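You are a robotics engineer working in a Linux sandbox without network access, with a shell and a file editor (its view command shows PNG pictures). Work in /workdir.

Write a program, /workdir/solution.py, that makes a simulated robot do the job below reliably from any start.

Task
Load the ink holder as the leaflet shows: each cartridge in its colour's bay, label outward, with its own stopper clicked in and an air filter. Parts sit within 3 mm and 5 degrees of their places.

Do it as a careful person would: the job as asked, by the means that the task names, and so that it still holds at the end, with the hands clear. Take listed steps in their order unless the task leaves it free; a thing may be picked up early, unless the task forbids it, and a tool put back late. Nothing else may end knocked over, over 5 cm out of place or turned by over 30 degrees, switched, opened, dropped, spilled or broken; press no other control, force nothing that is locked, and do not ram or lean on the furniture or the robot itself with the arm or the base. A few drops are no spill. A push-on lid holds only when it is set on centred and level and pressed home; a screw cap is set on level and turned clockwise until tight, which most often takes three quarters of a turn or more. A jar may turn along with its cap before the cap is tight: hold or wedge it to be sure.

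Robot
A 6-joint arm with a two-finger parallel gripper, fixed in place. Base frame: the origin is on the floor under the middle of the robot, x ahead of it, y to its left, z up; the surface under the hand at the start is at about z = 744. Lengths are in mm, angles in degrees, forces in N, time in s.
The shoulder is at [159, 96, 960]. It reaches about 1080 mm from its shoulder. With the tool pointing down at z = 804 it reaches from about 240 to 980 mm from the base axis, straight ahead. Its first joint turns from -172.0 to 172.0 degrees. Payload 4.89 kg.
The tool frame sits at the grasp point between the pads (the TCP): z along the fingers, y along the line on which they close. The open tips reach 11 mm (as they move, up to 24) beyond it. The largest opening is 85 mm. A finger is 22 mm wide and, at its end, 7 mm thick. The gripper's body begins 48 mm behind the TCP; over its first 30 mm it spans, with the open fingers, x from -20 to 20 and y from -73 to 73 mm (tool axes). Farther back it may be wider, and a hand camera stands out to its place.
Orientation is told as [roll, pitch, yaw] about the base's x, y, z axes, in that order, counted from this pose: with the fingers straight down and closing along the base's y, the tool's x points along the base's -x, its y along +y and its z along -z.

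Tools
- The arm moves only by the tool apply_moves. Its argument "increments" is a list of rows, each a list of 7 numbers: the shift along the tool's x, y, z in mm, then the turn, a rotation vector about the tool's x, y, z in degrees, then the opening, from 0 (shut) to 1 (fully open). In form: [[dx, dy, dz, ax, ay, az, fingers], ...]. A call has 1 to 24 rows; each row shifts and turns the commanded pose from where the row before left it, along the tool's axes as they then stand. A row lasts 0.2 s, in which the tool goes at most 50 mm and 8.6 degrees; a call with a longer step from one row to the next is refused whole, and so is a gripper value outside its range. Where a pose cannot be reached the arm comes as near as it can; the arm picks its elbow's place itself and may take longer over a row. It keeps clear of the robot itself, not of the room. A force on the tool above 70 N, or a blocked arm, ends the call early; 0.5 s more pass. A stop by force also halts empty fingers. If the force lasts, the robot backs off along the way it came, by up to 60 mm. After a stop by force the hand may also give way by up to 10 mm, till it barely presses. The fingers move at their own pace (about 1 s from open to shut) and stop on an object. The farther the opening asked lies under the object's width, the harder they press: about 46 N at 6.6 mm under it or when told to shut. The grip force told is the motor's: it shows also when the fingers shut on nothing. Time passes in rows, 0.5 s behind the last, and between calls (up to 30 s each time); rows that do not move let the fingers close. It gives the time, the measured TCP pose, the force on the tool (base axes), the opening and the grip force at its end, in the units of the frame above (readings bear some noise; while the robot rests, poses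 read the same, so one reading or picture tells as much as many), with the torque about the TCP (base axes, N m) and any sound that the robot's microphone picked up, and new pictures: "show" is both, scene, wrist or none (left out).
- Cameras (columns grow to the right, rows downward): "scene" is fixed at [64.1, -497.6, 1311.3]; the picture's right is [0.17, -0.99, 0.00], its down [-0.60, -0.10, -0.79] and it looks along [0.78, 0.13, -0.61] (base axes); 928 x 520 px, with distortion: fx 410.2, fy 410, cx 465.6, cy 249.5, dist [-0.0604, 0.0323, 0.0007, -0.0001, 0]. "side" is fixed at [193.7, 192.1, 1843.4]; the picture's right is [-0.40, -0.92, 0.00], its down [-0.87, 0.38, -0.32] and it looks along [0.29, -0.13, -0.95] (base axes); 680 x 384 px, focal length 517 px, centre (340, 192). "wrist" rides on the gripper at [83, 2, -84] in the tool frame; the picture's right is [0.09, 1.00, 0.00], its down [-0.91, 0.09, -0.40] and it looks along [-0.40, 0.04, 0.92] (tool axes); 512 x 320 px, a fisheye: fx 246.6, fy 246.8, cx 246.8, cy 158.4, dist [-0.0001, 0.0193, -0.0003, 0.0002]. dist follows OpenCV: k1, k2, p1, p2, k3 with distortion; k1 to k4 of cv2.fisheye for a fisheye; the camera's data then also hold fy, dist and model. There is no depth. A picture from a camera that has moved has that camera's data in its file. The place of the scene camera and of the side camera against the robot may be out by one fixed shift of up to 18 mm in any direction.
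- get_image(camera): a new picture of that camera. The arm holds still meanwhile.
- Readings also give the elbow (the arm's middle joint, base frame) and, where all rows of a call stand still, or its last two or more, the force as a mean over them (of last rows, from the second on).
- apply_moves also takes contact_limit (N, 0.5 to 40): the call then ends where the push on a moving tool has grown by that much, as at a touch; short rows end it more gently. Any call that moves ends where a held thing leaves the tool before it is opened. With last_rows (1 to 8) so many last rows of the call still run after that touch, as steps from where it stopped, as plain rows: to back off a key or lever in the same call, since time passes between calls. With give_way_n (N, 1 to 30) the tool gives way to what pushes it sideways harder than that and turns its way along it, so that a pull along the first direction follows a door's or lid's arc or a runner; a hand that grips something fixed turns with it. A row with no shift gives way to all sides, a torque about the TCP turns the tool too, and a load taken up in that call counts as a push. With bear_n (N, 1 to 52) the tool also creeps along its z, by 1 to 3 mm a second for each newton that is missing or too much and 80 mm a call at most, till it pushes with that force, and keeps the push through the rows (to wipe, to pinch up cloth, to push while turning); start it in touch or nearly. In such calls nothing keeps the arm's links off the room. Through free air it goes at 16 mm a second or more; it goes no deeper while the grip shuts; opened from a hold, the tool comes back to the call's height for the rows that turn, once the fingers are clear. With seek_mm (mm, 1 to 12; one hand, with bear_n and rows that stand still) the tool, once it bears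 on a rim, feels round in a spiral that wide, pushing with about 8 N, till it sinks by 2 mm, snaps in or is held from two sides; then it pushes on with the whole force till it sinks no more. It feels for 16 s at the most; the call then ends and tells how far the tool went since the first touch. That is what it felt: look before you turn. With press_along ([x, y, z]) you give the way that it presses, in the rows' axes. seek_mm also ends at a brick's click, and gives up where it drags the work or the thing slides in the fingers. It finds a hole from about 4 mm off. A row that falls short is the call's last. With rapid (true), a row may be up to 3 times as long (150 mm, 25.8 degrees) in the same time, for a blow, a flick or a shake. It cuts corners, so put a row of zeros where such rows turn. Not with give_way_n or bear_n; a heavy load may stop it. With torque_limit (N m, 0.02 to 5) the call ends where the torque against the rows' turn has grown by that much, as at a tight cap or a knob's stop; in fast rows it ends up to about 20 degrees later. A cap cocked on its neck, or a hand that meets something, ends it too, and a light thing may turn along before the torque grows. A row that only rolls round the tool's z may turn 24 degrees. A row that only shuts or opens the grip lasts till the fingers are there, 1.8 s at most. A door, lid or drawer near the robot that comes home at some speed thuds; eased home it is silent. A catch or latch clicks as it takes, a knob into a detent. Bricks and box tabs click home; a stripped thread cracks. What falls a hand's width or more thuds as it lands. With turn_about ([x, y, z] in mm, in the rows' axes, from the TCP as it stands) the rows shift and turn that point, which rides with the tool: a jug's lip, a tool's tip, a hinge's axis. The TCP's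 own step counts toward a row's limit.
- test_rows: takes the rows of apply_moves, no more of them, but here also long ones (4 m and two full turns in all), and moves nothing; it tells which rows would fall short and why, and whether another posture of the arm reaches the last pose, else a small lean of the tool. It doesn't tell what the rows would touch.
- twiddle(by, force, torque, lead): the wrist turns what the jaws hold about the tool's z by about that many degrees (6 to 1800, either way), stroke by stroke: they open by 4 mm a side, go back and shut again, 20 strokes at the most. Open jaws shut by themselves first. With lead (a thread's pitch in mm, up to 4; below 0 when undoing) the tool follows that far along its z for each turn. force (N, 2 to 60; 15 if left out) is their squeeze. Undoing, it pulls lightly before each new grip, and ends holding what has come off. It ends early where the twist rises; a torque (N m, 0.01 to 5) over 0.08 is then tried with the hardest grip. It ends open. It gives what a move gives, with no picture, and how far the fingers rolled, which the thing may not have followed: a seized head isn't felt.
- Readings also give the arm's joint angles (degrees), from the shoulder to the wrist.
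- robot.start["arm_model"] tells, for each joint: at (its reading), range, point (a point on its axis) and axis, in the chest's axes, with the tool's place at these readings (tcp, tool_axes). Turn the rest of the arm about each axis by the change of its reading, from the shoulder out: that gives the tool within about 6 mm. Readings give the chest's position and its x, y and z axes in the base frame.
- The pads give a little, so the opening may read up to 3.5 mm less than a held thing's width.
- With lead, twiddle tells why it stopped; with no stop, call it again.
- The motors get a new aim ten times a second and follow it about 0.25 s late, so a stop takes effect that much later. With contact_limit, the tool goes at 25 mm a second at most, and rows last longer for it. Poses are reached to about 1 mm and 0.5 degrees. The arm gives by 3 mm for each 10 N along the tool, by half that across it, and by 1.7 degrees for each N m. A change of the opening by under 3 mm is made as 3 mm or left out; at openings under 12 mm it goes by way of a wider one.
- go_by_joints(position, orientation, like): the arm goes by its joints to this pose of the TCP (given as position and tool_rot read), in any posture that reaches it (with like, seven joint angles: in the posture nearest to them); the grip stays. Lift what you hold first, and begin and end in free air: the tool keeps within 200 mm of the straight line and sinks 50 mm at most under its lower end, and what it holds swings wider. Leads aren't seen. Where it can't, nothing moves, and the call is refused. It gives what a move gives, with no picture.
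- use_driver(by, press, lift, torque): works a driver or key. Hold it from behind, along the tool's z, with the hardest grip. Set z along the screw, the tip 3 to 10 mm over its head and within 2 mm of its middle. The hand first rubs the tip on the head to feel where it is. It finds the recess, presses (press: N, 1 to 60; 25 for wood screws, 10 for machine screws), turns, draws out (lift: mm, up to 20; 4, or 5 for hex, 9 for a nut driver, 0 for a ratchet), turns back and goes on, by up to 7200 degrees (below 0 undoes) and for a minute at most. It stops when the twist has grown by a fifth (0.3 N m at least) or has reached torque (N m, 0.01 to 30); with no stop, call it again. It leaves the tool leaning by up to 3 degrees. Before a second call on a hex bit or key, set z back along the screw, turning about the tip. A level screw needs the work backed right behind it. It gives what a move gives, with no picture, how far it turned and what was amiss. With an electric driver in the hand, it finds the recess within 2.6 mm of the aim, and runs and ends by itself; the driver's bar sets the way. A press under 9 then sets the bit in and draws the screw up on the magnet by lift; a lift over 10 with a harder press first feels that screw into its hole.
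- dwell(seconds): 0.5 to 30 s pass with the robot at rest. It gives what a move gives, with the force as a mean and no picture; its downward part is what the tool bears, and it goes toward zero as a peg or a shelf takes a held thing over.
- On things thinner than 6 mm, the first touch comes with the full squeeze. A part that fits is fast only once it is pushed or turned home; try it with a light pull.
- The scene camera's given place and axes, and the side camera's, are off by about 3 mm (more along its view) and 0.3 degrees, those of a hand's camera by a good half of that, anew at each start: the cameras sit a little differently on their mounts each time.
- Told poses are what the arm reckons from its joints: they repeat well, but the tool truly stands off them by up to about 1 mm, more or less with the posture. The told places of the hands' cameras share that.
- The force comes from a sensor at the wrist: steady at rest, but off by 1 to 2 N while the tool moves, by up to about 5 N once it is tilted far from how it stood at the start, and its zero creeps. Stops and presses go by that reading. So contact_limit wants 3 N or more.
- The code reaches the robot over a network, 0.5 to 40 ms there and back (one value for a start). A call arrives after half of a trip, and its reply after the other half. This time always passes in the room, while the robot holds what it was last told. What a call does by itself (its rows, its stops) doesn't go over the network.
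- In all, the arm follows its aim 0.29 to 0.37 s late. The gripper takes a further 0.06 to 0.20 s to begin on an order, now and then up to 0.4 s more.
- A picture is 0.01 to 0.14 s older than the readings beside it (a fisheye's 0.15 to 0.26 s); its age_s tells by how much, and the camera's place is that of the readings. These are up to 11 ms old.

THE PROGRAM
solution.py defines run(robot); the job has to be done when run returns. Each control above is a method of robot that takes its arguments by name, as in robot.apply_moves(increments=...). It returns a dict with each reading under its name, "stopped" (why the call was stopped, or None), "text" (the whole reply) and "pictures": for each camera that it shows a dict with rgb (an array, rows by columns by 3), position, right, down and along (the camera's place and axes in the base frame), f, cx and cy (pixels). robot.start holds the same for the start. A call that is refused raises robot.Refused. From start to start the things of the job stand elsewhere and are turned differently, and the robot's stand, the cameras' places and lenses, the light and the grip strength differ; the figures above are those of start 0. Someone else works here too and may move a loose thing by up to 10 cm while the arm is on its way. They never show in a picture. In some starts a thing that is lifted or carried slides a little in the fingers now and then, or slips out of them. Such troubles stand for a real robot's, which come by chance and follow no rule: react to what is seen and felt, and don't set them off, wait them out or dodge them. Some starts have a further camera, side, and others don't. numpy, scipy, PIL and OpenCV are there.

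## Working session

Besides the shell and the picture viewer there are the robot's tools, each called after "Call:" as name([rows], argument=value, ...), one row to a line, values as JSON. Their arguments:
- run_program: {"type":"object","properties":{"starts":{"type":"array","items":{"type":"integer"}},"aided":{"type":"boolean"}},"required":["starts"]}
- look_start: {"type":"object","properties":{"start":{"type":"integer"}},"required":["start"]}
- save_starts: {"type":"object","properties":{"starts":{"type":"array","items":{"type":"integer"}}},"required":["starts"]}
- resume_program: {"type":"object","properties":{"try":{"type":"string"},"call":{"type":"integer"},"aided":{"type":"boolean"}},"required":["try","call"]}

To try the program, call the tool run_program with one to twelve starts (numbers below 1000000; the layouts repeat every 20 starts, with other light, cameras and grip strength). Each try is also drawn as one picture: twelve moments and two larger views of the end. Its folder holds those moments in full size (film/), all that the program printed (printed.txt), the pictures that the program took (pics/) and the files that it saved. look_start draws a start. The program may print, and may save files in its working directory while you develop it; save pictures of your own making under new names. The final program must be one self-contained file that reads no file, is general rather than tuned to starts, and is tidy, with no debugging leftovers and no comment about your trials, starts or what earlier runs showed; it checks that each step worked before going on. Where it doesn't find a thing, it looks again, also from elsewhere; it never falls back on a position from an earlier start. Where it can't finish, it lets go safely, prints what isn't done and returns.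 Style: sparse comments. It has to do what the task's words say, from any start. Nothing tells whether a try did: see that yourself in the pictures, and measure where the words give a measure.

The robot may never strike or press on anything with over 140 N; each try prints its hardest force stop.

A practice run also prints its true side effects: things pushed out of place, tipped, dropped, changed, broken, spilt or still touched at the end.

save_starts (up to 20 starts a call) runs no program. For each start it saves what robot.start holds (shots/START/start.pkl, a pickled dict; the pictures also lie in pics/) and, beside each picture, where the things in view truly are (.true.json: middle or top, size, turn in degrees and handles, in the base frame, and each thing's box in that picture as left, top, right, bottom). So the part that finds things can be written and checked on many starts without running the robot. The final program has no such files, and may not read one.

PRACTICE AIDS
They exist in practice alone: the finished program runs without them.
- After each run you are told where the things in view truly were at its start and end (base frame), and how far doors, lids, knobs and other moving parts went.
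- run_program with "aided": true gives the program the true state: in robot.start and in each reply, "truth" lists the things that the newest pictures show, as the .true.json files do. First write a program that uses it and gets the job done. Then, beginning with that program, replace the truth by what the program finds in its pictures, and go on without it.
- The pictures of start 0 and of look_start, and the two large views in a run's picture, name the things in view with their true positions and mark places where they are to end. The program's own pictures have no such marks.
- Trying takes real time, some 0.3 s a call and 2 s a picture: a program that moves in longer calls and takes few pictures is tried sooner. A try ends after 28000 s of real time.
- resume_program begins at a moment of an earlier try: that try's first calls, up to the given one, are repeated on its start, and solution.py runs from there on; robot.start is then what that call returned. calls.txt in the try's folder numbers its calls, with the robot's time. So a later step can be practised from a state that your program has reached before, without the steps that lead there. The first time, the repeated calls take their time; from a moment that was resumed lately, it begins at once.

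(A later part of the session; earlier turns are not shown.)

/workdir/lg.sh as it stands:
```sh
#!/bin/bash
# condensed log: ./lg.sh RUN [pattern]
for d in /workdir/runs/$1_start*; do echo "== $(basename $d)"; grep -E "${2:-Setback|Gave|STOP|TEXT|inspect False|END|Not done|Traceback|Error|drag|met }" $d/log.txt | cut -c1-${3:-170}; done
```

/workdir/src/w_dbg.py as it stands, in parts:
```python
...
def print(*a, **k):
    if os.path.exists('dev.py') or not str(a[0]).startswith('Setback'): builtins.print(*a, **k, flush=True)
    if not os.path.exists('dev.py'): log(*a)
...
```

Call:
run_program(starts=[320,340,360,337,322,323,336,326,321,331,332,333])

```text
start 320: the program ran to its end; ended at 2154 s after 1006 calls; force stops 0; side effects: none; picture: runs/028_start320/film.png
truly, at the start (base frame, mm): black ink cartridge middle [398.0, -54.0, 792.0], turned -179.0 degrees; air filter middle [590.0, -17.0, 772.0], turned -105.0 degrees; cyan ink cartridge middle [553.0, 124.0, 792.0], turned 72.0 degrees; air filter middle [367.0, -329.0, 760.0], turned -72.0 degrees; magenta ink cartridge middle [605.0, 357.0, 792.0], turned 160.0 degrees; air filter middle [345.0, -273.0, 760.0], turned -126.0 degrees; yellow ink cartridge middle [704.0, 160.0, 792.0], turned -150.0 degrees; air filter middle [643.0, -577.0, 760.0], turned 111.0 degrees; orange ink cartridge middle [502.0, 260.0, 792.0], turned -115.0 degrees; air filter middle [432.0, -208.0, 760.0], turned -125.0 degrees; grey ink cartridge middle [568.0, 283.0, 792.0], turned -11.0 degrees; air filter middle [728.0, -160.0, 756.0], turned 39.0 degrees; black stopper middle [456.0, -105.0, 752.0], turned 102.0 degrees; cyan stopper middle [418.0, -383.0, 752.0], turned -139.0 degrees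; magenta stopper middle [686.0, -232.0, 752.0], turned 10.0 degrees; yellow stopper middle [487.0, -23.0, 752.0], turned -61.0 degrees
truly, at the end (base frame, mm): black ink cartridge middle [575.0, 25.0, 804.0], turned -93.0 degrees; air filter middle [587.0, -23.0, 854.0], turned 25.0 degrees; cyan ink cartridge middle [572.0, -22.0, 804.0], turned -94.0 degrees; air filter middle [578.0, -164.0, 854.0], turned -71.0 degrees; magenta ink cartridge middle [569.0, -69.0, 804.0], turned -94.0 degrees; air filter middle [581.0, -117.0, 854.0], turned -125.0 degrees; yellow ink cartridge middle [566.0, -115.0, 804.0], turned -94.0 degrees; air filter middle [575.0, -210.0, 854.0], turned 112.0 degrees; orange ink cartridge middle [563.0, -162.0, 804.0], turned -93.0 degrees; air filter middle [590.0, 25.0, 854.0], turned -125.0 degrees; grey ink cartridge middle [560.0, -209.0, 804.0], turned -94.0 degrees; air filter middle [583.0, -70.0, 854.0], turned -157.0 degrees; black stopper middle [560.0, 26.0, 853.0], turned 74.0 degrees; cyan stopper middle [558.0, -21.0, 853.0], turned 142.0 degrees; magenta stopper middle [554.0, -68.0, 853.0], turned -150.0 degrees; yellow stopper middle [552.0, -115.0, 853.0], turned -159.0 degrees
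The holder is loaded.

start 340: the program ran to its end; ended at 2531 s after 1170 calls; force stops 0; side effects: none; picture: runs/028_start340/film.png
truly, at the start (base frame, mm): black ink cartridge middle [398.0, -54.0, 792.0], turned -179.0 degrees; air filter middle [590.0, -17.0, 772.0], turned -105.0 degrees; cyan ink cartridge middle [553.0, 124.0, 792.0], turned 72.0 degrees; air filter middle [367.0, -329.0, 760.0], turned -72.0 degrees; magenta ink cartridge middle [605.0, 357.0, 792.0], turned 160.0 degrees; air filter middle [345.0, -273.0, 760.0], turned -126.0 degrees; yellow ink cartridge middle [704.0, 160.0, 792.0], turned -150.0 degrees; air filter middle [643.0, -577.0, 760.0], turned 111.0 degrees; orange ink cartridge middle [502.0, 260.0, 792.0], turned -115.0 degrees; air filter middle [432.0, -208.0, 760.0], turned -125.0 degrees; grey ink cartridge middle [568.0, 283.0, 792.0], turned -11.0 degrees; air filter middle [723.0, -144.0, 754.0], turned 56.0 degrees; black stopper middle [456.0, -105.0, 752.0], turned 102.0 degrees; cyan stopper middle [418.0, -383.0, 752.0], turned -139.0 degrees; magenta stopper middle [686.0, -232.0, 752.0], turned 10.0 degrees; yellow stopper middle [487.0, -23.0, 752.0], turned -61.0 degrees
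truly, at the end (base frame, mm): black ink cartridge middle [576.0, 26.0, 804.0], turned -94.0 degrees; air filter middle [579.0, -164.0, 854.0], turned 111.0 degrees; cyan ink cartridge middle [573.0, -21.0, 804.0], turned -94.0 degrees; air filter middle [582.0, -117.0, 854.0], turned -71.0 degrees; magenta ink cartridge middle [570.0, -68.0, 804.0], turned -93.0 degrees; air filter middle [585.0, -69.0, 854.0], turned -125.0 degrees; yellow ink cartridge middle [567.0, -116.0, 804.0], turned -94.0 degrees; air filter middle [575.0, -210.0, 854.0], turned 112.0 degrees; orange ink cartridge middle [564.0, -163.0, 804.0], turned -94.0 degrees; air filter middle [590.0, 25.0, 854.0], turned -125.0 degrees; grey ink cartridge middle [561.0, -209.0, 804.0], turned -93.0 degrees; air filter middle [588.0, -22.0, 854.0], turned 43.0 degrees; black stopper middle [561.0, 26.0, 853.0], turned 140.0 degrees; cyan stopper middle [558.0, -21.0, 853.0], turned 142.0 degrees; magenta stopper middle [555.0, -67.0, 853.0], turned -162.0 degrees; yellow stopper middle [553.0, -115.0, 853.0], turned -144.0 degrees
The holder is loaded.

start 360: the program ran to its end; ended at 1959 s after 900 calls; force stops 0; side effects: none; picture: runs/028_start360/film.png
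truly, at the start (base frame, mm): black ink cartridge middle [398.0, -54.0, 792.0], turned -179.0 degrees; air filter middle [590.0, -17.0, 772.0], turned -105.0 degrees; cyan ink cartridge middle [553.0, 124.0, 792.0], turned 72.0 degrees; air filter middle [367.0, -329.0, 760.0], turned -72.0 degrees; magenta ink cartridge middle [605.0, 357.0, 792.0], turned 160.0 degrees; air filter middle [345.0, -273.0, 760.0], turned -126.0 degrees; yellow ink cartridge middle [704.0, 160.0, 792.0], turned -150.0 degrees; air filter middle [643.0, -577.0, 760.0], turned 111.0 degrees; orange ink cartridge middle [502.0, 260.0, 792.0], turned -115.0 degrees; air filter middle [432.0, -208.0, 760.0], turned -125.0 degrees; grey ink cartridge middle [568.0, 283.0, 792.0], turned -11.0 degrees; air filter middle [725.0, -136.0, 754.0], turned -37.0 degrees; black stopper middle [456.0, -105.0, 752.0], turned 102.0 degrees; cyan stopper middle [418.0, -383.0, 752.0], turned -139.0 degrees; magenta stopper middle [686.0, -232.0, 752.0], turned 10.0 degrees; yellow stopper middle [487.0, -23.0, 752.0], turned -61.0 degrees
truly, at the end (base frame, mm): black ink cartridge middle [576.0, 25.0, 804.0], turned -94.0 degrees; air filter middle [575.0, -210.0, 854.0], turned -16.0 degrees; cyan ink cartridge middle [573.0, -22.0, 804.0], turned -93.0 degrees; air filter middle [580.0, -116.0, 854.0], turned -68.0 degrees; magenta ink cartridge middle [569.0, -69.0, 804.0], turned -94.0 degrees; air filter middle [584.0, -70.0, 854.0], turned -125.0 degrees; yellow ink cartridge middle [566.0, -115.0, 804.0], turned -93.0 degrees; air filter middle [579.0, -163.0, 854.0], turned 112.0 degrees; orange ink cartridge middle [564.0, -163.0, 804.0], turned -94.0 degrees; air filter middle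 [590.0, 24.0, 854.0], turned -125.0 degrees; grey ink cartridge middle [561.0, -209.0, 804.0], turned -93.0 degrees; air filter middle [587.0, -22.0, 854.0], turned 133.0 degrees; black stopper middle [561.0, 26.0, 853.0], turned 140.0 degrees; cyan stopper middle [558.0, -21.0, 853.0], turned 141.0 degrees; magenta stopper middle [555.0, -68.0, 853.0], turned -135.0 degrees; yellow stopper middle [552.0, -114.0, 853.0], turned -157.0 degrees
The holder is loaded.

start 337: the program ran to its end; ended at 1605 s after 743 calls; force stops 0; side effects: none; picture: runs/028_start337/film.png
truly, at the start (base frame, mm): black ink cartridge middle [628.0, 390.0, 782.0], turned -143.0 degrees; air filter middle [388.0, -204.0, 750.0], turned -164.0 degrees; cyan ink cartridge middle [689.0, 187.0, 782.0], turned -116.0 degrees; air filter middle [656.0, 110.0, 750.0], turned -140.0 degrees; magenta ink cartridge middle [361.0, 273.0, 782.0], turned 176.0 degrees; air filter middle [568.0, -366.0, 750.0], turned 22.0 degrees; yellow ink cartridge middle [425.0, 208.0, 782.0], turned 5.0 degrees; air filter middle [389.0, -306.0, 750.0], turned -32.0 degrees; orange ink cartridge middle [568.0, 275.0, 782.0], turned -19.0 degrees; air filter middle [695.0, -277.0, 750.0], turned 23.0 degrees; grey ink cartridge middle [590.0, 544.0, 782.0], turned -101.0 degrees; air filter middle [522.0, -375.0, 750.0], turned -92.0 degrees; black stopper middle [736.0, -12.0, 742.0], turned -75.0 degrees; cyan stopper middle [720.0, -162.0, 742.0], turned 120.0 degrees; magenta stopper middle [410.0, -123.0, 742.0], turned 25.0 degrees; yellow stopper middle [431.0, 22.0, 742.0], turned 161.0 degrees
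truly, at the end (base frame, mm): black ink cartridge middle [580.0, 173.0, 794.0], turned -92.0 degrees; air filter middle [592.0, 125.0, 844.0], turned -165.0 degrees; cyan ink cartridge middle [578.0, 126.0, 794.0], turned -92.0 degrees; air filter middle [594.0, 173.0, 844.0], turned -140.0 degrees; magenta ink cartridge middle [577.0, 80.0, 794.0], turned -92.0 degrees; air filter middle [588.0, -15.0, 844.0], turned 22.0 degrees; yellow ink cartridge middle [575.0, 32.0, 794.0], turned -92.0 degrees; air filter middle [589.0, 31.0, 844.0], turned -32.0 degrees; orange ink cartridge middle [573.0, -14.0, 794.0], turned -92.0 degrees; air filter middle [592.0, 80.0, 844.0], turned 23.0 degrees; grey ink cartridge middle [571.0, -62.0, 794.0], turned -92.0 degrees; air filter middle [586.0, -63.0, 844.0], turned -92.0 degrees; black stopper middle [565.0, 174.0, 844.0], turned -50.0 degrees; cyan stopper middle [564.0, 126.0, 844.0], turned 143.0 degrees; magenta stopper middle [563.0, 80.0, 844.0], turned 178.0 degrees; yellow stopper middle [560.0, 32.0, 844.0], turned 143.0 degrees
The holder is loaded.

start 322: the program ran to its end; ended at 1597 s after 762 calls; force stops 0; side effects: none; picture: runs/028_start322/film.png
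truly, at the start (base frame, mm): black ink cartridge middle [539.0, 270.0, 786.0], turned 20.0 degrees; air filter middle [699.0, -191.0, 754.0], turned -147.0 degrees; cyan ink cartridge middle [649.0, 359.0, 786.0], turned 69.0 degrees; air filter middle [724.0, -220.0, 748.0], turned -67.0 degrees; magenta ink cartridge middle [530.0, 195.0, 786.0], turned -175.0 degrees; air filter middle [741.0, -375.0, 754.0], turned 167.0 degrees; yellow ink cartridge middle [491.0, 405.0, 786.0], turned -174.0 degrees; air filter middle [551.0, -161.0, 754.0], turned -63.0 degrees; orange ink cartridge middle [732.0, 230.0, 786.0], turned 1.0 degrees; air filter middle [768.0, -202.0, 754.0], turned 101.0 degrees; grey ink cartridge middle [619.0, 234.0, 786.0], turned -164.0 degrees; air filter middle [703.0, -116.0, 754.0], turned 154.0 degrees; black stopper middle [477.0, -59.0, 746.0], turned -172.0 degrees; cyan stopper middle [440.0, 13.0, 746.0], turned 16.0 degrees; magenta stopper middle [504.0, -170.0, 746.0], turned 70.0 degrees; yellow stopper middle [724.0, -298.0, 746.0], turned -149.0 degrees
truly, at the end (base frame, mm): black ink cartridge middle [629.0, 92.0, 798.0], turned -92.0 degrees; air filter middle [640.0, -4.0, 848.0], turned -147.0 degrees; cyan ink cartridge middle [627.0, 45.0, 798.0], turned -92.0 degrees; air filter middle [637.0, -97.0, 848.0], turned -137.0 degrees; magenta ink cartridge middle [625.0, -3.0, 798.0], turned -92.0 degrees; air filter middle [634.0, -144.0, 848.0], turned 167.0 degrees; yellow ink cartridge middle [624.0, -50.0, 798.0], turned -92.0 degrees; air filter middle [643.0, 91.0, 848.0], turned -63.0 degrees; orange ink cartridge middle [622.0, -97.0, 798.0], turned -92.0 degrees; air filter middle [638.0, -51.0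, 848.0], turned 101.0 degrees; grey ink cartridge middle [620.0, -144.0, 798.0], turned -92.0 degrees; air filter middle [642.0, 44.0, 848.0], turned 152.0 degrees; black stopper middle [614.0, 92.0, 848.0], turned -147.0 degrees; cyan stopper middle [613.0, 45.0, 848.0], turned 178.0 degrees; magenta stopper middle [611.0, -2.0, 848.0], turned 145.0 degrees; yellow stopper middle [609.0, -49.0, 848.0], turned 178.0 degrees
The holder is loaded.

start 323: the program ran to its end; ended at 1897 s after 873 calls; force stops 0; side effects: none; picture: runs/028_start323/film.png
truly, at the start (base frame, mm): black ink cartridge middle [515.0, 232.0, 782.0], turned -108.0 degrees; air filter middle [510.0, -9.0, 750.0], turned 179.0 degrees; cyan ink cartridge middle [709.0, 344.0, 782.0], turned 153.0 degrees; air filter middle [753.0, -10.0, 744.0], turned 101.0 degrees; magenta ink cartridge middle [700.0, 202.0, 782.0], turned -73.0 degrees; air filter middle [700.0, -68.0, 750.0], turned -24.0 degrees; yellow ink cartridge middle [422.0, 148.0, 782.0], turned -84.0 degrees; air filter middle [509.0, -114.0, 750.0], turned 96.0 degrees; orange ink cartridge middle [801.0, -18.0, 782.0], turned 24.0 degrees; air filter middle [768.0, -232.0, 750.0], turned 114.0 degrees; grey ink cartridge middle [615.0, 431.0, 782.0], turned 23.0 degrees; air filter middle [764.0, -295.0, 750.0], turned 42.0 degrees; black stopper middle [529.0, -418.0, 742.0], turned -87.0 degrees; cyan stopper middle [470.0, -141.0, 742.0], turned 93.0 degrees; magenta stopper middle [764.0, -347.0, 742.0], turned 92.0 degrees; yellow stopper middle [696.0, -397.0, 742.0], turned 127.0 degrees
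truly, at the end (base frame, mm): black ink cartridge middle [618.0, 91.0, 794.0], turned -88.0 degrees; air filter middle [633.0, 44.0, 844.0], turned 179.0 degrees; cyan ink cartridge middle [619.0, 44.0, 794.0], turned -88.0 degrees; air filter middle [635.0, -3.0, 844.0], turned 137.0 degrees; magenta ink cartridge middle [621.0, -4.0, 794.0], turned -87.0 degrees; air filter middle [632.0, 91.0, 844.0], turned -24.0 degrees; yellow ink cartridge middle [623.0, -51.0, 794.0], turned -87.0 degrees; air filter middle [638.0, -50.0, 844.0], turned 97.0 degrees; orange ink cartridge middle [625.0, -98.0, 794.0], turned -88.0 degrees; air filter middle [640.0, -97.0, 844.0], turned 114.0 degrees; grey ink cartridge middle [628.0, -144.0, 794.0], turned -88.0 degrees; air filter middle [642.0, -144.0, 844.0], turned 42.0 degrees; black stopper middle [603.0, 90.0, 843.0], turned -24.0 degrees; cyan stopper middle [605.0, 43.0, 843.0], turned 132.0 degrees; magenta stopper middle [606.0, -5.0, 843.0], turned 170.0 degrees; yellow stopper middle [609.0, -52.0, 843.0], turned -142.0 degrees
The holder is loaded.

start 336: the program ran to its end; ended at 1877 s after 888 calls; force stops 0; side effects: none; picture: runs/028_start336/film.png
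truly, at the start (base frame, mm): black ink cartridge middle [485.0, 318.0, 781.0], turned -58.0 degrees; air filter middle [623.0, -459.0, 749.0], turned 121.0 degrees; cyan ink cartridge middle [667.0, 385.0, 781.0], turned -180.0 degrees; air filter middle [406.0, -348.0, 743.0], turned 87.0 degrees; magenta ink cartridge middle [474.0, 114.0, 781.0], turned -146.0 degrees; air filter middle [705.0, -204.0, 749.0], turned 178.0 degrees; yellow ink cartridge middle [654.0, 205.0, 781.0], turned 175.0 degrees; air filter middle [382.0, -397.0, 749.0], turned 153.0 degrees; orange ink cartridge middle [461.0, 246.0, 781.0], turned 91.0 degrees; air filter middle [458.0, -52.0, 749.0], turned 116.0 degrees; grey ink cartridge middle [760.0, 132.0, 781.0], turned 179.0 degrees; air filter middle [713.0, -383.0, 749.0], turned -70.0 degrees; black stopper middle [470.0, -1.0, 741.0], turned -42.0 degrees; cyan stopper middle [537.0, -127.0, 741.0], turned 74.0 degrees; magenta stopper middle [721.0, -299.0, 741.0], turned -5.0 degrees; yellow stopper middle [437.0, -96.0, 741.0], turned -71.0 degrees
truly, at the end (base frame, mm): black ink cartridge middle [627.0, 97.0, 793.0], turned -92.0 degrees; air filter middle [639.0, 2.0, 843.0], turned 120.0 degrees; cyan ink cartridge middle [625.0, 50.0, 793.0], turned -91.0 degrees; air filter middle [636.0, -139.0, 843.0], turned 169.0 degrees; magenta ink cartridge middle [625.0, 3.0, 793.0], turned -91.0 degrees; air filter middle [637.0, -91.0, 843.0], turned 63.0 degrees; yellow ink cartridge middle [624.0, -44.0, 793.0], turned -92.0 degrees; air filter middle [638.0, -44.0, 843.0], turned 152.0 degrees; orange ink cartridge middle [622.0, -91.0, 793.0], turned -91.0 degrees; air filter middle [640.0, 50.0, 843.0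], turned 116.0 degrees; grey ink cartridge middle [621.0, -138.0, 793.0], turned -91.0 degrees; air filter middle [641.0, 97.0, 843.0], turned -70.0 degrees; black stopper middle [612.0, 98.0, 843.0], turned 180.0 degrees; cyan stopper middle [611.0, 50.0, 843.0], turned 126.0 degrees; magenta stopper middle [610.0, 3.0, 843.0], turned 170.0 degrees; yellow stopper middle [609.0, -44.0, 843.0], turned 172.0 degrees
The holder is loaded.

start 326: the program ran to its end; ended at 1675 s after 795 calls; force stops 0; side effects: none; picture: runs/028_start326/film.png
truly, at the start (base frame, mm): black ink cartridge middle [433.0, 446.0, 787.0], turned 77.0 degrees; air filter middle [770.0, -93.0, 755.0], turned 5.0 degrees; cyan ink cartridge middle [679.0, 403.0, 787.0], turned 124.0 degrees; air filter middle [733.0, 78.0, 749.0], turned -66.0 degrees; magenta ink cartridge middle [735.0, 352.0, 787.0], turned -152.0 degrees; air filter middle [705.0, -28.0, 755.0], turned -21.0 degrees; yellow ink cartridge middle [748.0, 242.0, 787.0], turned -11.0 degrees; air filter middle [490.0, -10.0, 755.0], turned -94.0 degrees; orange ink cartridge middle [503.0, 237.0, 787.0], turned -131.0 degrees; air filter middle [798.0, -196.0, 755.0], turned -32.0 degrees; grey ink cartridge middle [584.0, 589.0, 787.0], turned -24.0 degrees; air filter middle [495.0, 80.0, 755.0], turned 52.0 degrees; black stopper middle [511.0, 153.0, 747.0], turned -74.0 degrees; cyan stopper middle [715.0, -232.0, 747.0], turned -41.0 degrees; magenta stopper middle [725.0, -270.0, 747.0], turned -87.0 degrees; yellow stopper middle [559.0, 120.0, 747.0], turned -87.0 degrees
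truly, at the end (base frame, mm): black ink cartridge middle [606.0, 239.0, 799.0], turned -83.0 degrees; air filter middle [643.0, 53.0, 849.0], turned 4.0 degrees; cyan ink cartridge middle [612.0, 192.0, 799.0], turned -83.0 degrees; air filter middle [626.0, 194.0, 849.0], turned -92.0 degrees; magenta ink cartridge middle [617.0, 145.0, 799.0], turned -84.0 degrees; air filter middle [621.0, 240.0, 849.0], turned -20.0 degrees; yellow ink cartridge middle [622.0, 99.0, 799.0], turned -84.0 degrees; air filter middle [637.0, 100.0, 849.0], turned -95.0 degrees; orange ink cartridge middle [628.0, 52.0, 799.0], turned -83.0 degrees; air filter middle [648.0, 7.0, 850.0], turned -32.0 degrees; grey ink cartridge middle [633.0, 5.0, 799.0], turned -83.0 degrees; air filter middle [632.0, 147.0, 850.0], turned 51.0 degrees; black stopper middle [592.0, 237.0, 849.0], turned -153.0 degrees; cyan stopper middle [597.0, 191.0, 849.0], turned -174.0 degrees; magenta stopper middle [603.0, 144.0, 849.0], turned 152.0 degrees; yellow stopper middle [608.0, 97.0, 849.0], turned 167.0 degrees
The holder is loaded.

start 321: the program ran to its end; ended at 1686 s after 813 calls; force stops 0; side effects: none; picture: runs/028_start321/film.png
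truly, at the start (base frame, mm): black ink cartridge middle [604.0, 127.0, 788.0], turned -15.0 degrees; air filter middle [620.0, -154.0, 756.0], turned 85.0 degrees; cyan ink cartridge middle [845.0, 437.0, 788.0], turned -178.0 degrees; air filter middle [894.0, 27.0, 756.0], turned -71.0 degrees; magenta ink cartridge middle [746.0, 459.0, 788.0], turned 65.0 degrees; air filter middle [885.0, 237.0, 756.0], turned 40.0 degrees; yellow ink cartridge middle [556.0, 354.0, 788.0], turned 68.0 degrees; air filter middle [542.0, 97.0, 756.0], turned 26.0 degrees; orange ink cartridge middle [592.0, 223.0, 788.0], turned -12.0 degrees; air filter middle [896.0, -166.0, 756.0], turned -4.0 degrees; grey ink cartridge middle [731.0, 572.0, 788.0], turned 34.0 degrees; air filter middle [811.0, 178.0, 756.0], turned -85.0 degrees; black stopper middle [767.0, -186.0, 748.0], turned -129.0 degrees; cyan stopper middle [743.0, 61.0, 760.0], turned 13.0 degrees; magenta stopper middle [661.0, -245.0, 748.0], turned -135.0 degrees; yellow stopper middle [807.0, -14.0, 748.0], turned 67.0 degrees
truly, at the end (base frame, mm): black ink cartridge middle [727.0, 299.0, 800.0], turned -84.0 degrees; air filter middle [760.0, 113.0, 850.0], turned 85.0 degrees; cyan ink cartridge middle [731.0, 252.0, 800.0], turned -84.0 degrees; air filter middle [756.0, 160.0, 850.0], turned -70.0 degrees; magenta ink cartridge middle [737.0, 205.0, 800.0], turned -84.0 degrees; air filter middle [746.0, 253.0, 850.0], turned 41.0 degrees; yellow ink cartridge middle [742.0, 159.0, 800.0], turned -84.0 degrees; air filter middle [751.0, 207.0, 850.0], turned 49.0 degrees; orange ink cartridge middle [746.0, 112.0, 800.0], turned -84.0 degrees; air filter middle [766.0, 67.0, 850.0], turned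 -3.0 degrees; grey ink cartridge middle [751.0, 65.0, 800.0], turned -84.0 degrees; air filter middle [742.0, 300.0, 850.0], turned 110.0 degrees; black stopper middle [713.0, 297.0, 850.0], turned -152.0 degrees; cyan stopper middle [717.0, 250.0, 850.0], turned -154.0 degrees; magenta stopper middle [723.0, 204.0, 850.0], turned -138.0 degrees; yellow stopper middle [727.0, 157.0, 850.0], turned 154.0 degrees
The holder is loaded.

start 331: the program ran to its end; ended at 2254 s after 1040 calls; force stops 0; side effects: none; picture: runs/028_start331/film.png
truly, at the start (base frame, mm): black ink cartridge middle [520.0, -10.0, 778.0], turned 176.0 degrees; air filter middle [629.0, -124.0, 746.0], turned -161.0 degrees; cyan ink cartridge middle [917.0, 319.0, 778.0], turned 6.0 degrees; air filter middle [819.0, -459.0, 746.0], turned -131.0 degrees; magenta ink cartridge middle [726.0, 271.0, 778.0], turned -16.0 degrees; air filter middle [769.0, -239.0, 740.0], turned -9.0 degrees; yellow ink cartridge middle [820.0, 177.0, 778.0], turned -179.0 degrees; air filter middle [580.0, -533.0, 746.0], turned -94.0 degrees; orange ink cartridge middle [823.0, 31.0, 778.0], turned 80.0 degrees; air filter middle [489.0, -219.0, 746.0], turned 121.0 degrees; grey ink cartridge middle [606.0, 194.0, 778.0], turned -93.0 degrees; air filter middle [771.0, -310.0, 746.0], turned -138.0 degrees; black stopper middle [551.0, -469.0, 738.0], turned 3.0 degrees; cyan stopper middle [775.0, -562.0, 738.0], turned -99.0 degrees; magenta stopper middle [861.0, -234.0, 740.0], turned 63.0 degrees; yellow stopper middle [818.0, -140.0, 738.0], turned -64.0 degrees
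truly, at the end (base frame, mm): black ink cartridge middle [733.0, -19.0, 790.0], turned -97.0 degrees; air filter middle [742.0, -68.0, 840.0], turned -161.0 degrees; cyan ink cartridge middle [727.0, -65.0, 790.0], turned -97.0 degrees; air filter middle [720.0, -255.0, 840.0], turned -107.0 degrees; magenta ink cartridge middle [722.0, -113.0, 790.0], turned -97.0 degrees; air filter middle [725.0, -208.0, 840.0], turned -53.0 degrees; yellow ink cartridge middle [716.0, -159.0, 790.0], turned -97.0 degrees; air filter middle [731.0, -161.0, 840.0], turned -90.0 degrees; orange ink cartridge middle [711.0, -206.0, 790.0], turned -97.0 degrees; air filter middle [737.0, -115.0, 840.0], turned 121.0 degrees; grey ink cartridge middle [706.0, -253.0, 790.0], turned -97.0 degrees; air filter middle [748.0, -21.0, 840.0], turned -137.0 degrees; black stopper middle [719.0, -17.0, 839.0], turned 99.0 degrees; cyan stopper middle [713.0, -64.0, 839.0], turned 116.0 degrees; magenta stopper middle [708.0, -111.0, 839.0], turned -79.0 degrees; yellow stopper middle [702.0, -158.0, 839.0], turned 38.0 degrees
The holder is loaded.

start 332: the program ran to its end; ended at 1640 s after 808 calls; force stops 0; side effects: none; picture: runs/028_start332/film.png
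truly, at the start (base frame, mm): black ink cartridge middle [852.0, 470.0, 797.0], turned 45.0 degrees; air filter middle [853.0, 108.0, 762.0], turned 118.0 degrees; cyan ink cartridge middle [735.0, 288.0, 797.0], turned -5.0 degrees; air filter middle [798.0, 41.0, 765.0], turned -132.0 degrees; magenta ink cartridge middle [627.0, 292.0, 797.0], turned 176.0 degrees; air filter middle [871.0, -131.0, 765.0], turned -140.0 degrees; yellow ink cartridge middle [655.0, 398.0, 797.0], turned 155.0 degrees; air filter middle [611.0, -33.0, 765.0], turned -178.0 degrees; orange ink cartridge middle [825.0, 406.0, 797.0], turned -106.0 degrees; air filter middle [573.0, 39.0, 765.0], turned 149.0 degrees; grey ink cartridge middle [896.0, 225.0, 797.0], turned -144.0 degrees; air filter middle [570.0, -139.0, 765.0], turned 146.0 degrees; black stopper middle [814.0, -332.0, 757.0], turned -161.0 degrees; cyan stopper middle [786.0, -139.0, 757.0], turned 101.0 degrees; magenta stopper middle [739.0, -20.0, 769.0], turned 173.0 degrees; yellow stopper middle [840.0, 23.0, 757.0], turned 178.0 degrees
truly, at the end (base frame, mm): black ink cartridge middle [741.0, 166.0, 809.0], turned -90.0 degrees; air filter middle [752.0, -69.0, 859.0], turned -47.0 degrees; cyan ink cartridge middle [741.0, 119.0, 809.0], turned -91.0 degrees; air filter middle [756.0, 166.0, 859.0], turned -132.0 degrees; magenta ink cartridge middle [740.0, 72.0, 809.0], turned -91.0 degrees; air filter middle [754.0, 24.0, 859.0], turned -140.0 degrees; yellow ink cartridge middle [740.0, 25.0, 809.0], turned -91.0 degrees; air filter middle [755.0, 71.0, 859.0], turned -177.0 degrees; orange ink cartridge middle [739.0, -22.0, 809.0], turned -91.0 degrees; air filter middle [756.0, 119.0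, 859.0], turned 149.0 degrees; grey ink cartridge middle [738.0, -69.0, 809.0], turned -90.0 degrees; air filter middle [753.0, -23.0, 859.0], turned 146.0 degrees; black stopper middle [727.0, 166.0, 858.0], turned -149.0 degrees; cyan stopper middle [727.0, 119.0, 858.0], turned -162.0 degrees; magenta stopper middle [726.0, 72.0, 858.0], turned 150.0 degrees; yellow stopper middle [725.0, 25.0, 858.0], turned 99.0 degrees
The holder is loaded.

start 333: the program ran to its end; ended at 2225 s after 1032 calls; force stops 0; side effects: none; picture: runs/028_start333/film.png
truly, at the start (base frame, mm): black ink cartridge middle [690.0, 393.0, 780.0], turned -31.0 degrees; air filter middle [689.0, 10.0, 748.0], turned 63.0 degrees; cyan ink cartridge middle [529.0, 278.0, 780.0], turned -11.0 degrees; air filter middle [766.0, 20.0, 760.0], turned -160.0 degrees; magenta ink cartridge middle [627.0, 286.0, 780.0], turned -88.0 degrees; air filter middle [606.0, -217.0, 748.0], turned 102.0 degrees; yellow ink cartridge middle [566.0, 158.0, 780.0], turned 38.0 degrees; air filter middle [607.0, -125.0, 748.0], turned 4.0 degrees; orange ink cartridge middle [803.0, 441.0, 780.0], turned -175.0 degrees; air filter middle [655.0, -207.0, 748.0], turned -179.0 degrees; grey ink cartridge middle [818.0, 280.0, 780.0], turned 19.0 degrees; air filter middle [655.0, 48.0, 748.0], turned -1.0 degrees; black stopper middle [904.0, -88.0, 740.0], turned 81.0 degrees; cyan stopper middle [673.0, 99.0, 740.0], turned 144.0 degrees; magenta stopper middle [596.0, 24.0, 740.0], turned 123.0 degrees; yellow stopper middle [680.0, -69.0, 740.0], turned -113.0 degrees
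truly, at the end (base frame, mm): black ink cartridge middle [744.0, 202.0, 792.0], turned -86.0 degrees; air filter middle [774.0, -33.0, 842.0], turned -78.0 degrees; cyan ink cartridge middle [746.0, 154.0, 792.0], turned -86.0 degrees; air filter middle [761.0, 155.0, 842.0], turned -60.0 degrees; magenta ink cartridge middle [750.0, 107.0, 792.0], turned -86.0 degrees; air filter middle [770.0, 15.0, 842.0], turned 102.0 degrees; yellow ink cartridge middle [753.0, 61.0, 792.0], turned -86.0 degrees; air filter middle [764.0, 108.0, 842.0], turned 4.0 degrees; orange ink cartridge middle [756.0, 14.0, 792.0], turned -87.0 degrees; air filter middle [768.0, 62.0, 842.0], turned -179.0 degrees; grey ink cartridge middle [760.0, -34.0, 792.0], turned -86.0 degrees; air filter middle [758.0, 203.0, 842.0], turned 0.0 degrees; black stopper middle [729.0, 201.0, 841.0], turned 1.0 degrees; cyan stopper middle [732.0, 153.0, 841.0], turned 157.0 degrees; magenta stopper middle [735.0, 106.0, 841.0], turned 28.0 degrees; yellow stopper middle [739.0, 60.0, 841.0], turned 148.0 degrees
The holder is loaded.
```

```bash
cd /workdir && cp -r src src_028
./lg.sh 028 'Setback|Gave|STOP|TEXT|NO WAY|END|Not done|Traceback|Error|drag' 150; ls runs/028_start320 runs/028_start320/film
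```

```text
== 028_start320
 266 Setback: the fingers met something.
1254 STOP stopped in row 2: it sank and bears again, or is held from two sides [  6.3  15.7 124.2] [1.4, 73.4, -147.4]
1748 STOP stopped in row 2: it sank and bears again, or is held from two sides [-24.1 -34.1 124.2] [-0.8, 72.9, -149.2]
2050 TEXT out of reach, approached as far as the arm can: row 1 (row 1: joint 4 at its end (1 is at the shoulder); short by 3.0 mm and 1.0 degrees)
2051 TEXT out of reach, approached as far as the arm can: row 1 (row 1: joint 4 at its end (1 is at the shoulder); short by 4.0 mm and 1.0 degrees)
2051 TEXT out of reach, approached as far as the arm can: row 1 (row 1: joint 4 at its end (1 is at the shoulder); short by 4.0 mm and 1.0 degrees)
2052 TEXT out of reach, approached as far as the arm can: row 1 (row 1: joint 4 at its end (1 is at the shoulder); short by 5.0 mm and 1.0 degrees)
2053 TEXT out of reach, approached as far as the arm can: row 1 (row 1: joint 4 at its end (1 is at the shoulder); short by 5.0 mm and 1.0 degrees)
2054 TEXT out of reach, approached as far as the arm can: row 1 (row 1: joint 4 at its end (1 is at the shoulder); short by 6.0 mm and 1.0 degrees)
2055 TEXT out of reach, approached as far as the arm can: row 1 (row 1: joint 4 at its end (1 is at the shoulder); short by 6.0 mm and 1.0 degrees)
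2056 TEXT out of reach, approached as far as the arm can: row 1 (row 1: joint 4 at its end (1 is at the shoulder); short by 6.0 mm and 1.0 degrees)
2056 Setback: the arm cannot get there.
2126 STOP stopped in row 2: it sank and bears again, or is held from two sides [-24.2 128.1 124.5] [-0.6, 72.6, 141.1]
2154 END calls 1006 pics 141 real 1943 cpu 120
== 028_start321
 243 Setback: there is no room to grip a stopper.
 711 Setback: it lies badly in the fingers.
1686 END calls 813 pics 108 real 1691 cpu 66
== 028_start322
 173 STOP stopped in row 10: the held thing left the tool [-128.4 -136.7   70. ] [0.9, 3.5, -45.3]
 173 Setback: it slipped out of the fingers.
1120 STOP stopped in row 2: it sank and bears again, or is held from two sides [-26.8  71.2 124.4] [1.3, -73.2, -3.3]
1565 STOP stopped in row 2: it sank and bears again, or is held from two sides [-24.2  35.7 124.7] [2.1, 73.5, 144.6]
1597 END calls 762 pics 123 real 1709 cpu 111
== 028_start323
 582 STOP stopped in row 5: the held thing left the tool [174.6   0.3 133. ] [0.2, -0.1, -71.3]
 582 Setback: it slipped out of the fingers.
1259 STOP stopped in row 6: the held thing left the tool [-93.7 -40.4  71.6] [16.7, -39.5, -36.1]
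1259 Setback: it slipped out of the fingers.
1298 Setback: it has slid in the fingers.
1896 END calls 873 pics 153 real 1826 cpu 154
== 028_start326
 542 STOP stopped in row 12: the held thing left the tool [113.2 449.3 132.5] [0.2, -0.1, 58.1]
 542 Setback: it slipped out of the fingers.
1675 END calls 795 pics 132 real 1720 cpu 108
== 028_start331
 323 Setback: the fingers met something.
 383 Setback: there is no room to grip a stopper.
 887 drag [55.4 23.   0. ] left 4.0 [ 56.   22.1 -15. ] [ 0.5 -0.4  0.4]
1173 STOP stopped in row 19: the held thing left the tool [ 130.2 -214.8   83.6] [0.1, -20.0, -6.6]
1173 Setback: it slipped out of the fingers.
1554 STOP stopped in row 6: the held thing left the tool [ 156.8 -227.2  109.4] [-0.2, -36.1, -6.6]
1554 Setback: it slipped out of the fingers.
2254 END calls 1040 pics 167 real 1982 cpu 189
== 028_start332
 244 Setback: there is no room to grip a stopper.
1390 STOP stopped in row 2: it sank and bears again, or is held from two sides [-28.1  23.  124.2] [1.0, -73.1, -1.8]
1458 STOP stopped in row 2: it sank and bears again, or is held from two sides [-24.1 -13.  124. ] [0.1, 73.0, 144.1]
1536 STOP stopped in row 2: it sank and bears again, or is held from two sides [-27.5 -69.9 124.1] [-0.7, -73.1, -0.4]
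1608 STOP stopped in row 2: it sank and bears again, or is held from two sides [ -24.2 -128.9  124. ] [-0.3, 73.1, -146.4]
1640 END calls 808 pics 109 real 1687 cpu 65
== 028_start333
 145 Setback: there is no room to grip a filter.
 237 STOP stopped in row 7: the held thing left the tool [ 142.5 -171.7   69.7] [0.0, -17.8, -9.8]
 237 Setback: it slipped out of the fingers.
 365 STOP stopped in row 9: the held thing left the tool [-28.8 -35.6  82.9] [-0.1, 0.0, 83.6]
 365 Setback: it slipped out of the fingers.
 648 Setback: the cartridge did not reach its bay's floor.
1708 STOP stopped in row 7: the held thing left the tool [-155.9  -35.6   70. ] [-0.8, -19.4, -52.4]
1708 Setback: it slipped out of the fingers.
2054 STOP stopped in row 9: the held thing left the tool [-152.4  -30.8   70.9] [-3.1, -21.3, -44.8]
2054 Setback: it slipped out of the fingers.
2225 END calls 1032 pics 186 real 2083 cpu 264
== 028_start336
 288 Setback: there is no room to grip a stopper.
 766 Setback: the fingers did not close on it as planned.
1527 STOP stopped in row 2: it sank and bears again, or is held from two sides [-28.6 118.  124.1] [0.3, -73.1, -1.8]
1596 STOP stopped in row 2: it sank and bears again, or is held from two sides [-25.2  80.6 124.1] [-0.2, 73.0, 143.5]
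1877 END calls 888 pics 154 real 1815 cpu 150
== 028_start337
1392 TEXT out of reach, approached as far as the arm can: row 1 (row 1: joint 4 at its end (1 is at the shoulder); short by 3.0 mm and 1.0 degrees)
1605 END calls 743 pics 122 real 1589 cpu 91
== 028_start340
 142 Setback: there is no room to grip a filter.
 174 Setback: the fingers met something.
 261 STOP stopped in row 3: the held thing left the tool [-105.   -16.4   24.2] [0.0, -0.1, -77.6]
 640 STOP stopped in row 10: the held thing left the tool [-93.8  65.  145.4] [0.0, 0.1, -53.4]
 640 Setback: it slipped out of the fingers.
1023 STOP stopped in row 4: the held thing left the tool [ 14.7 449.9 172.4] [-0.2, 0.0, 69.6]
1023 Setback: it slipped out of the fingers.
1730 Setback: it has slid in the fingers.
1967 STOP stopped in row 2: it sank and bears again, or is held from two sides [-24.  128.6 124.4] [0.0, 72.9, 141.7]
2282 STOP stopped in row 5: the held thing left the tool [  19.2 -377.3   71.1] [0.1, -17.9, -91.8]
2282 Setback: it slipped out of the fingers.
2531 END calls 1170 pics 208 real 2258 cpu 306
== 028_start360
 162 Setback: the fingers met something.
 176 Setback: there is no room to grip a filter.
1246 STOP stopped in row 10: the held thing left the tool [-100.2 -134.4  219.9] [-40.5, -26.0, 37.3]
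1246 TEXT heard: thud
1246 Setback: it slipped out of the fingers.
1959 END calls 900 pics 139 real 1832 cpu 122
runs/028_start320:
V.pkl
calls.txt
film
film.png
log.txt
pics
printed.txt
solution.py

runs/028_start320/film:
00_0s.png
01_53s.png
02_137s.png
03_202s.png
04_328s.png
05_509s.png
06_785s.png
07_1022s.png
08_1259s.png
09_1474s.png
10_1821s.png
11_2154s.png
```

View /workdir/runs/028_start340/film.png

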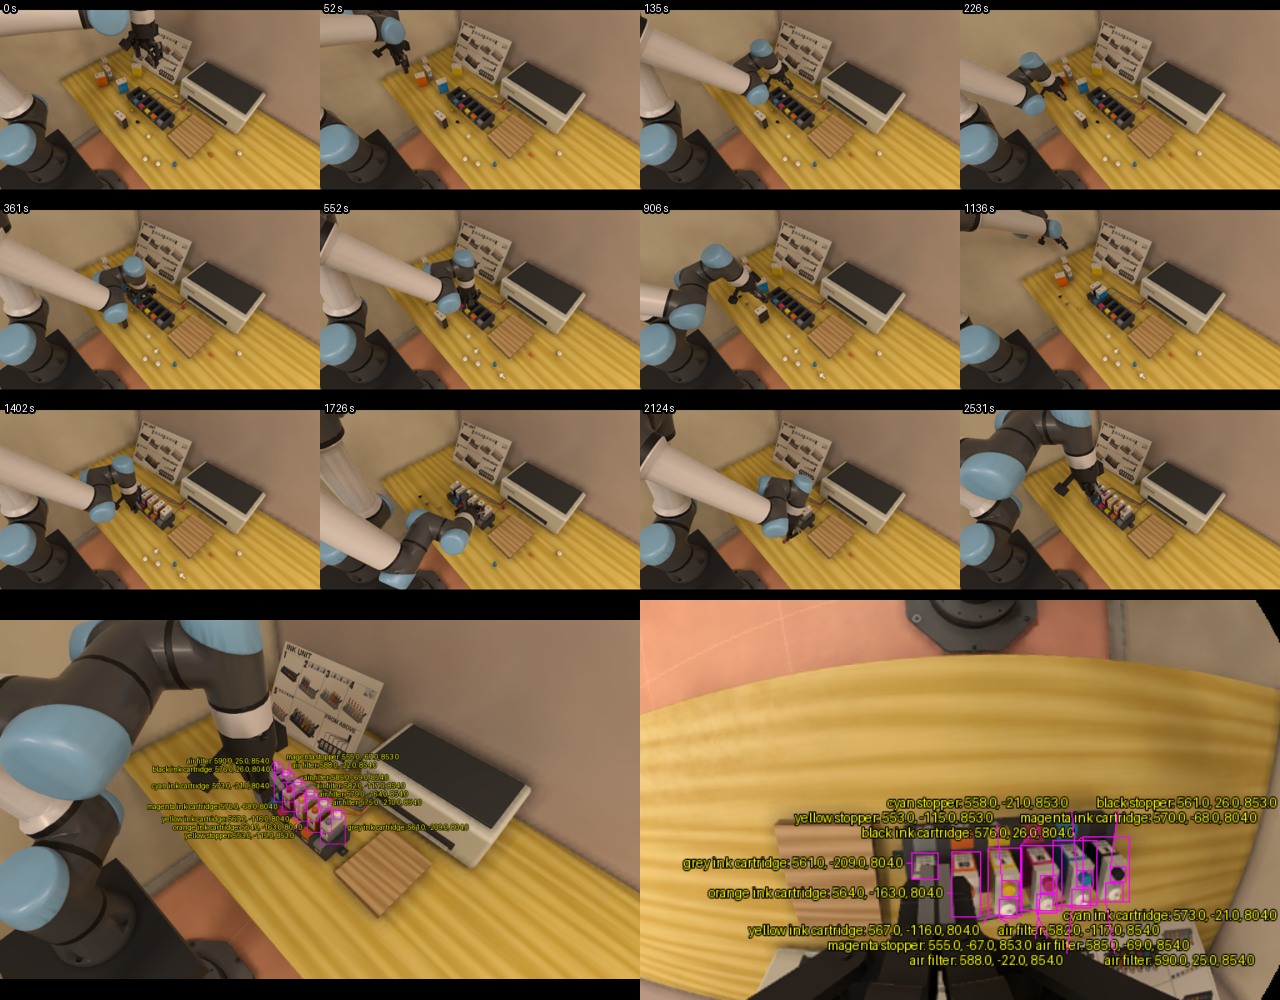

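```bash
cd /workdir && cat dev.py | head -60; python - <<'EOF'
from PIL import Image
import glob
for d in sorted(glob.glob('runs/028_start*'))[:2]:
    f=sorted(glob.glob(d+'/film/*'))[-1]
    print(f, Image.open(f).size, sorted(glob.glob(d+'/pics/*png'))[-3:])
EOF
cat src/w_dbg.py
```

```text
import glob,pickle,time,sys
for f in sorted(glob.glob('/workdir/src/[a-w]_*.py')): exec(compile(open(f).read(),f,'exec'))
def loadD(path):
    out=[]
    for d in pickle.load(open(path,'rb')):
        v=View(d['pic'],Pose(*d['tool']),Pose(*d['mount']),d['w']); v.tag=d['tag']; v.truth=d['truth']; v.mount=Pose(*d['mount']); out.append(v)
    return out
def mont(ims,cols,out='v/a.png',sc=1,labels=None):
    ims=[np.ascontiguousarray(np.clip(i,0,255).astype(np.uint8)) for i in ims]
    ims=[i if i.ndim==3 else np.dstack([i]*3) for i in ims]
    if sc!=1: ims=[cv2.resize(i,None,fx=sc,fy=sc,interpolation=cv2.INTER_CUBIC if sc>1 else cv2.INTER_AREA) for i in ims]
    for k,i in enumerate(ims): cv2.putText(i,str(labels[k] if labels else k),(3,12),0,.45,(0,255,0),1)
    H=max(i.shape[0] for i in ims);W=max(i.shape[1] for i in ims)
    ims=[np.pad(i,((0,H-i.shape[0]),(0,W-i.shape[1]),(0,0))) for i in ims]
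    while len(ims)%cols: ims.append(ims[0]*0)
    cv2.imwrite(out,np.vstack([np.hstack(ims[i:i+cols]) for i in range(0,len(ims),cols)])[:,:,::-1])
np.set_printoptions(precision=2,suppress=True,linewidth=200)
def loadS(s):
    c=pickle.load(open('/workdir/data/cal.pkl','rb'))[s]; H=Pose(*c[:2]); M=Pose(*c[2:]); V=[]
    for d in pickle.load(open(f'/workdir/data/D{s}.pkl','rb')):
        v=View(d['pic'],H.inverse()@Pose(*d['tool']),M,d['w']); v.tag=d['tag']; v.truth=d['truth']; V.append(v)
    T=[dict(t,centre=H.local(t['centre']),yaw=t['yaw']-heading(H.R[:,0])) for t in V[0].truth]
    return V,T,H
def draw(v,pts,sc=2,col=(0,255,0),im=None):
    if im is None: im=cv2.resize(v.rgb,None,fx=sc,fy=sc,interpolation=cv2.INTER_CUBIC).clip(0,255).astype(np.uint8)
    for p in v.project(np.reshape(pts,(-1,3))):
        if np.abs(p).max()<2000: cv2.circle(im,tuple(int(round(c*16)) for c in (p+.5)*sc-.5),12,col,-1,cv2.LINE_AA,4)
    return im
def boxpts(lo,hi,sp=8):
    o=[]
    for k in range(3):
        ax=[[lo[i],hi[i]] for i in range(3)]; ax[k]=np.linspace(lo[k],hi[k],int((hi[k]-lo[k])/sp)+2); o.append(lattice(*ax))
    return np.concatenate(o)
def crop(v,p,r=24,sc=4,pts=None,gain=1):
    c=np.round(v.project(p)).astype(int)
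    M=np.array([[sc,0,(r-c[0]+.5)*sc-.5],[0,sc,(r-c[1]+.5)*sc-.5]],float)
    im=(cv2.warpAffine(v.rgb,M,(2*r*sc,2*r*sc),flags=cv2.INTER_CUBIC)*gain).clip(0,255).astype(np.uint8)
    if pts is not None:
        for q in v.project(np.reshape(pts,(-1,3))):
            q=M@np.r_[q,1]; cv2.circle(im,(int(q[0]*16),int(q[1]*16)),10,(0,255,0),-1,cv2.LINE_AA,4)
    return im
def tri(obs):
    A=np.zeros((3,3));b=np.zeros(3)
    for v,px in obs:
        r=v.ray(px); P=np.eye(3)-np.outer(r,r); A+=P; b+=P@v.pose.p
    return np.linalg.solve(A,b)
def showfit(P,kind,m,a,gain=1,r=56,sc=1.25):
    im=cv2.resize((P.rgb*gain).clip(0,255).astype(np.uint8),None,fx=sc,fy=sc,interpolation=cv2.INTER_CUBIC)
    c,p,n=P.contour(SHAPES[kind],m[None],a[None])
    for q in (P.pixels(c+p)[0]+.5)*sc-.5: cv2.circle(im,(int(q[0]*16),int(q[1]*16)),8,(0,255,0),-1,cv2.LINE_AA,4)
    k=int((P.HALF-r)*sc); return im[k:-k,k:-k]
def groups(s):
    V=loadD(f'/workdir/data/C{s}.pkl'); G={}
    for v in V:
        if v.tag[0]=='part': G.setdefault(v.tag[1],[]).append(v)
    return V,list(G.values())
CS=[100,111,115,101,102,103,105,106,108,110,112,113,117,120,135]
def loadV(run,t0=0,t1=1e9):
    import os
    d=f'/workdir/runs/{run}'; out=[]
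runs/028_start320/film/11_2154s.png (640, 400) ['runs/028_start320/pics/995_wrist.png', 'runs/028_start320/pics/997_wrist.png', 'runs/028_start320/pics/999_wrist.png']
runs/028_start321/film/11_1686s.png (640, 400) ['runs/028_start321/pics/838_wrist.png', 'runs/028_start321/pics/850_wrist.png', 'runs/028_start321/pics/873_wrist.png']


import pickle, time
np.set_printoptions(precision=1, suppress=True, linewidth=250)
DBG = dict(clock=0, views=[], calls=-1, t0=time.time())
import builtins, os
def log(*a, level=1):
    with (open('log.txt', 'a') if not os.path.exists('dev.py') else open('/dev/stdout', 'a')) as f:
        builtins.print(('%4.0f' if level == 1 else '   .%.0f') % DBG['clock'], *[round(float(x), 2) if isinstance(x, float) else x for x in a], file=f)
def print(*a, **k):
    if os.path.exists('dev.py') or not str(a[0]).startswith('Setback'): builtins.print(*a, **k, flush=True)
    if not os.path.exists('dev.py'): log(*a)
def dbg_note(arm, reply):
    if reply.get('clock') != DBG['clock'] or DBG['calls'] < 0: DBG['calls'] += 1
    DBG['clock'] = reply.get('clock', 0)
    if reply.get('stopped') and 'changed by as much' not in reply['stopped']: log('STOP', reply['stopped'].split(';')[0], arm.base(reply['position']), reply['tool_rot'])
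    for l in reply['text'].splitlines():
        if (l.startswith('heard') and 'snap' not in l) or 'seek' in l or 'out of reach' in l or 'felt' in l: log('TEXT', l[:200])
def dbg_truth(arm):
    return [dict(t, centre=arm.base(t['centre'])) for t in arm.reply.get('truth') or []]
def dbg_view(arm):
    p = {k: v for k, v in arm.reply['pictures']['wrist'].items() if k != 'rgb'}
    DBG['views'].append(dict(call=DBG['calls'], clock=DBG['clock'], pic=p, tool=(arm.tool.p, arm.tool.R), mount=(arm.mount.p, arm.mount.R), w=arm.width, truth=dbg_truth(arm), base=(arm.base.p, arm.base.R)))
    pickle.dump(DBG['views'], open('V.pkl', 'wb'))
def dbg_near(arm, thing, pose):
    c = pose([0, 0, {'cartridge': -47.5, 'stopper': -4, 'filter': -2.5}[thing.kind]])
    T = [t for t in dbg_truth(arm) if thing.kind in t['name'] and length(t['centre'] - c) < 110 and (thing.kind != 'stopper' or thing.colour not in ('orange', 'grey') or length(t['centre'] - c) < 10)]
    t = min(T, key=lambda t: length(t['centre'] - c), default=None)
    return t, c
def dbg_error(arm, thing, there):
    t, c = dbg_near(arm, thing, thing.pose)
    log('inspect', there, thing.kind, thing.colour, thing.pose.p, 'tilt %.0f head %.0f' % (thing.tilt, heading(thing.pose.R[:, 0 if thing.tilt < 10 else 2])), np.round(thing.tone * 10) if thing.kind == 'stopper' and thing.tone is not None else '', *([t['name'].split()[0], t['centre'] - c, t['tilt']] if t else []))
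def dbg_inhand(arm, thing, pose):
    t, c = dbg_near(arm, thing, pose)
    return t and str(((t['centre'] - c) @ arm.tool.R)) + ' %s' % t['tilt']
def dbg_end(job):
    job.arm.look()
    log('END calls', DBG['calls'], 'pics', len(DBG['views']), 'real %.0f cpu %.0f' % (time.time() - DBG['t0'], time.process_time()))
```

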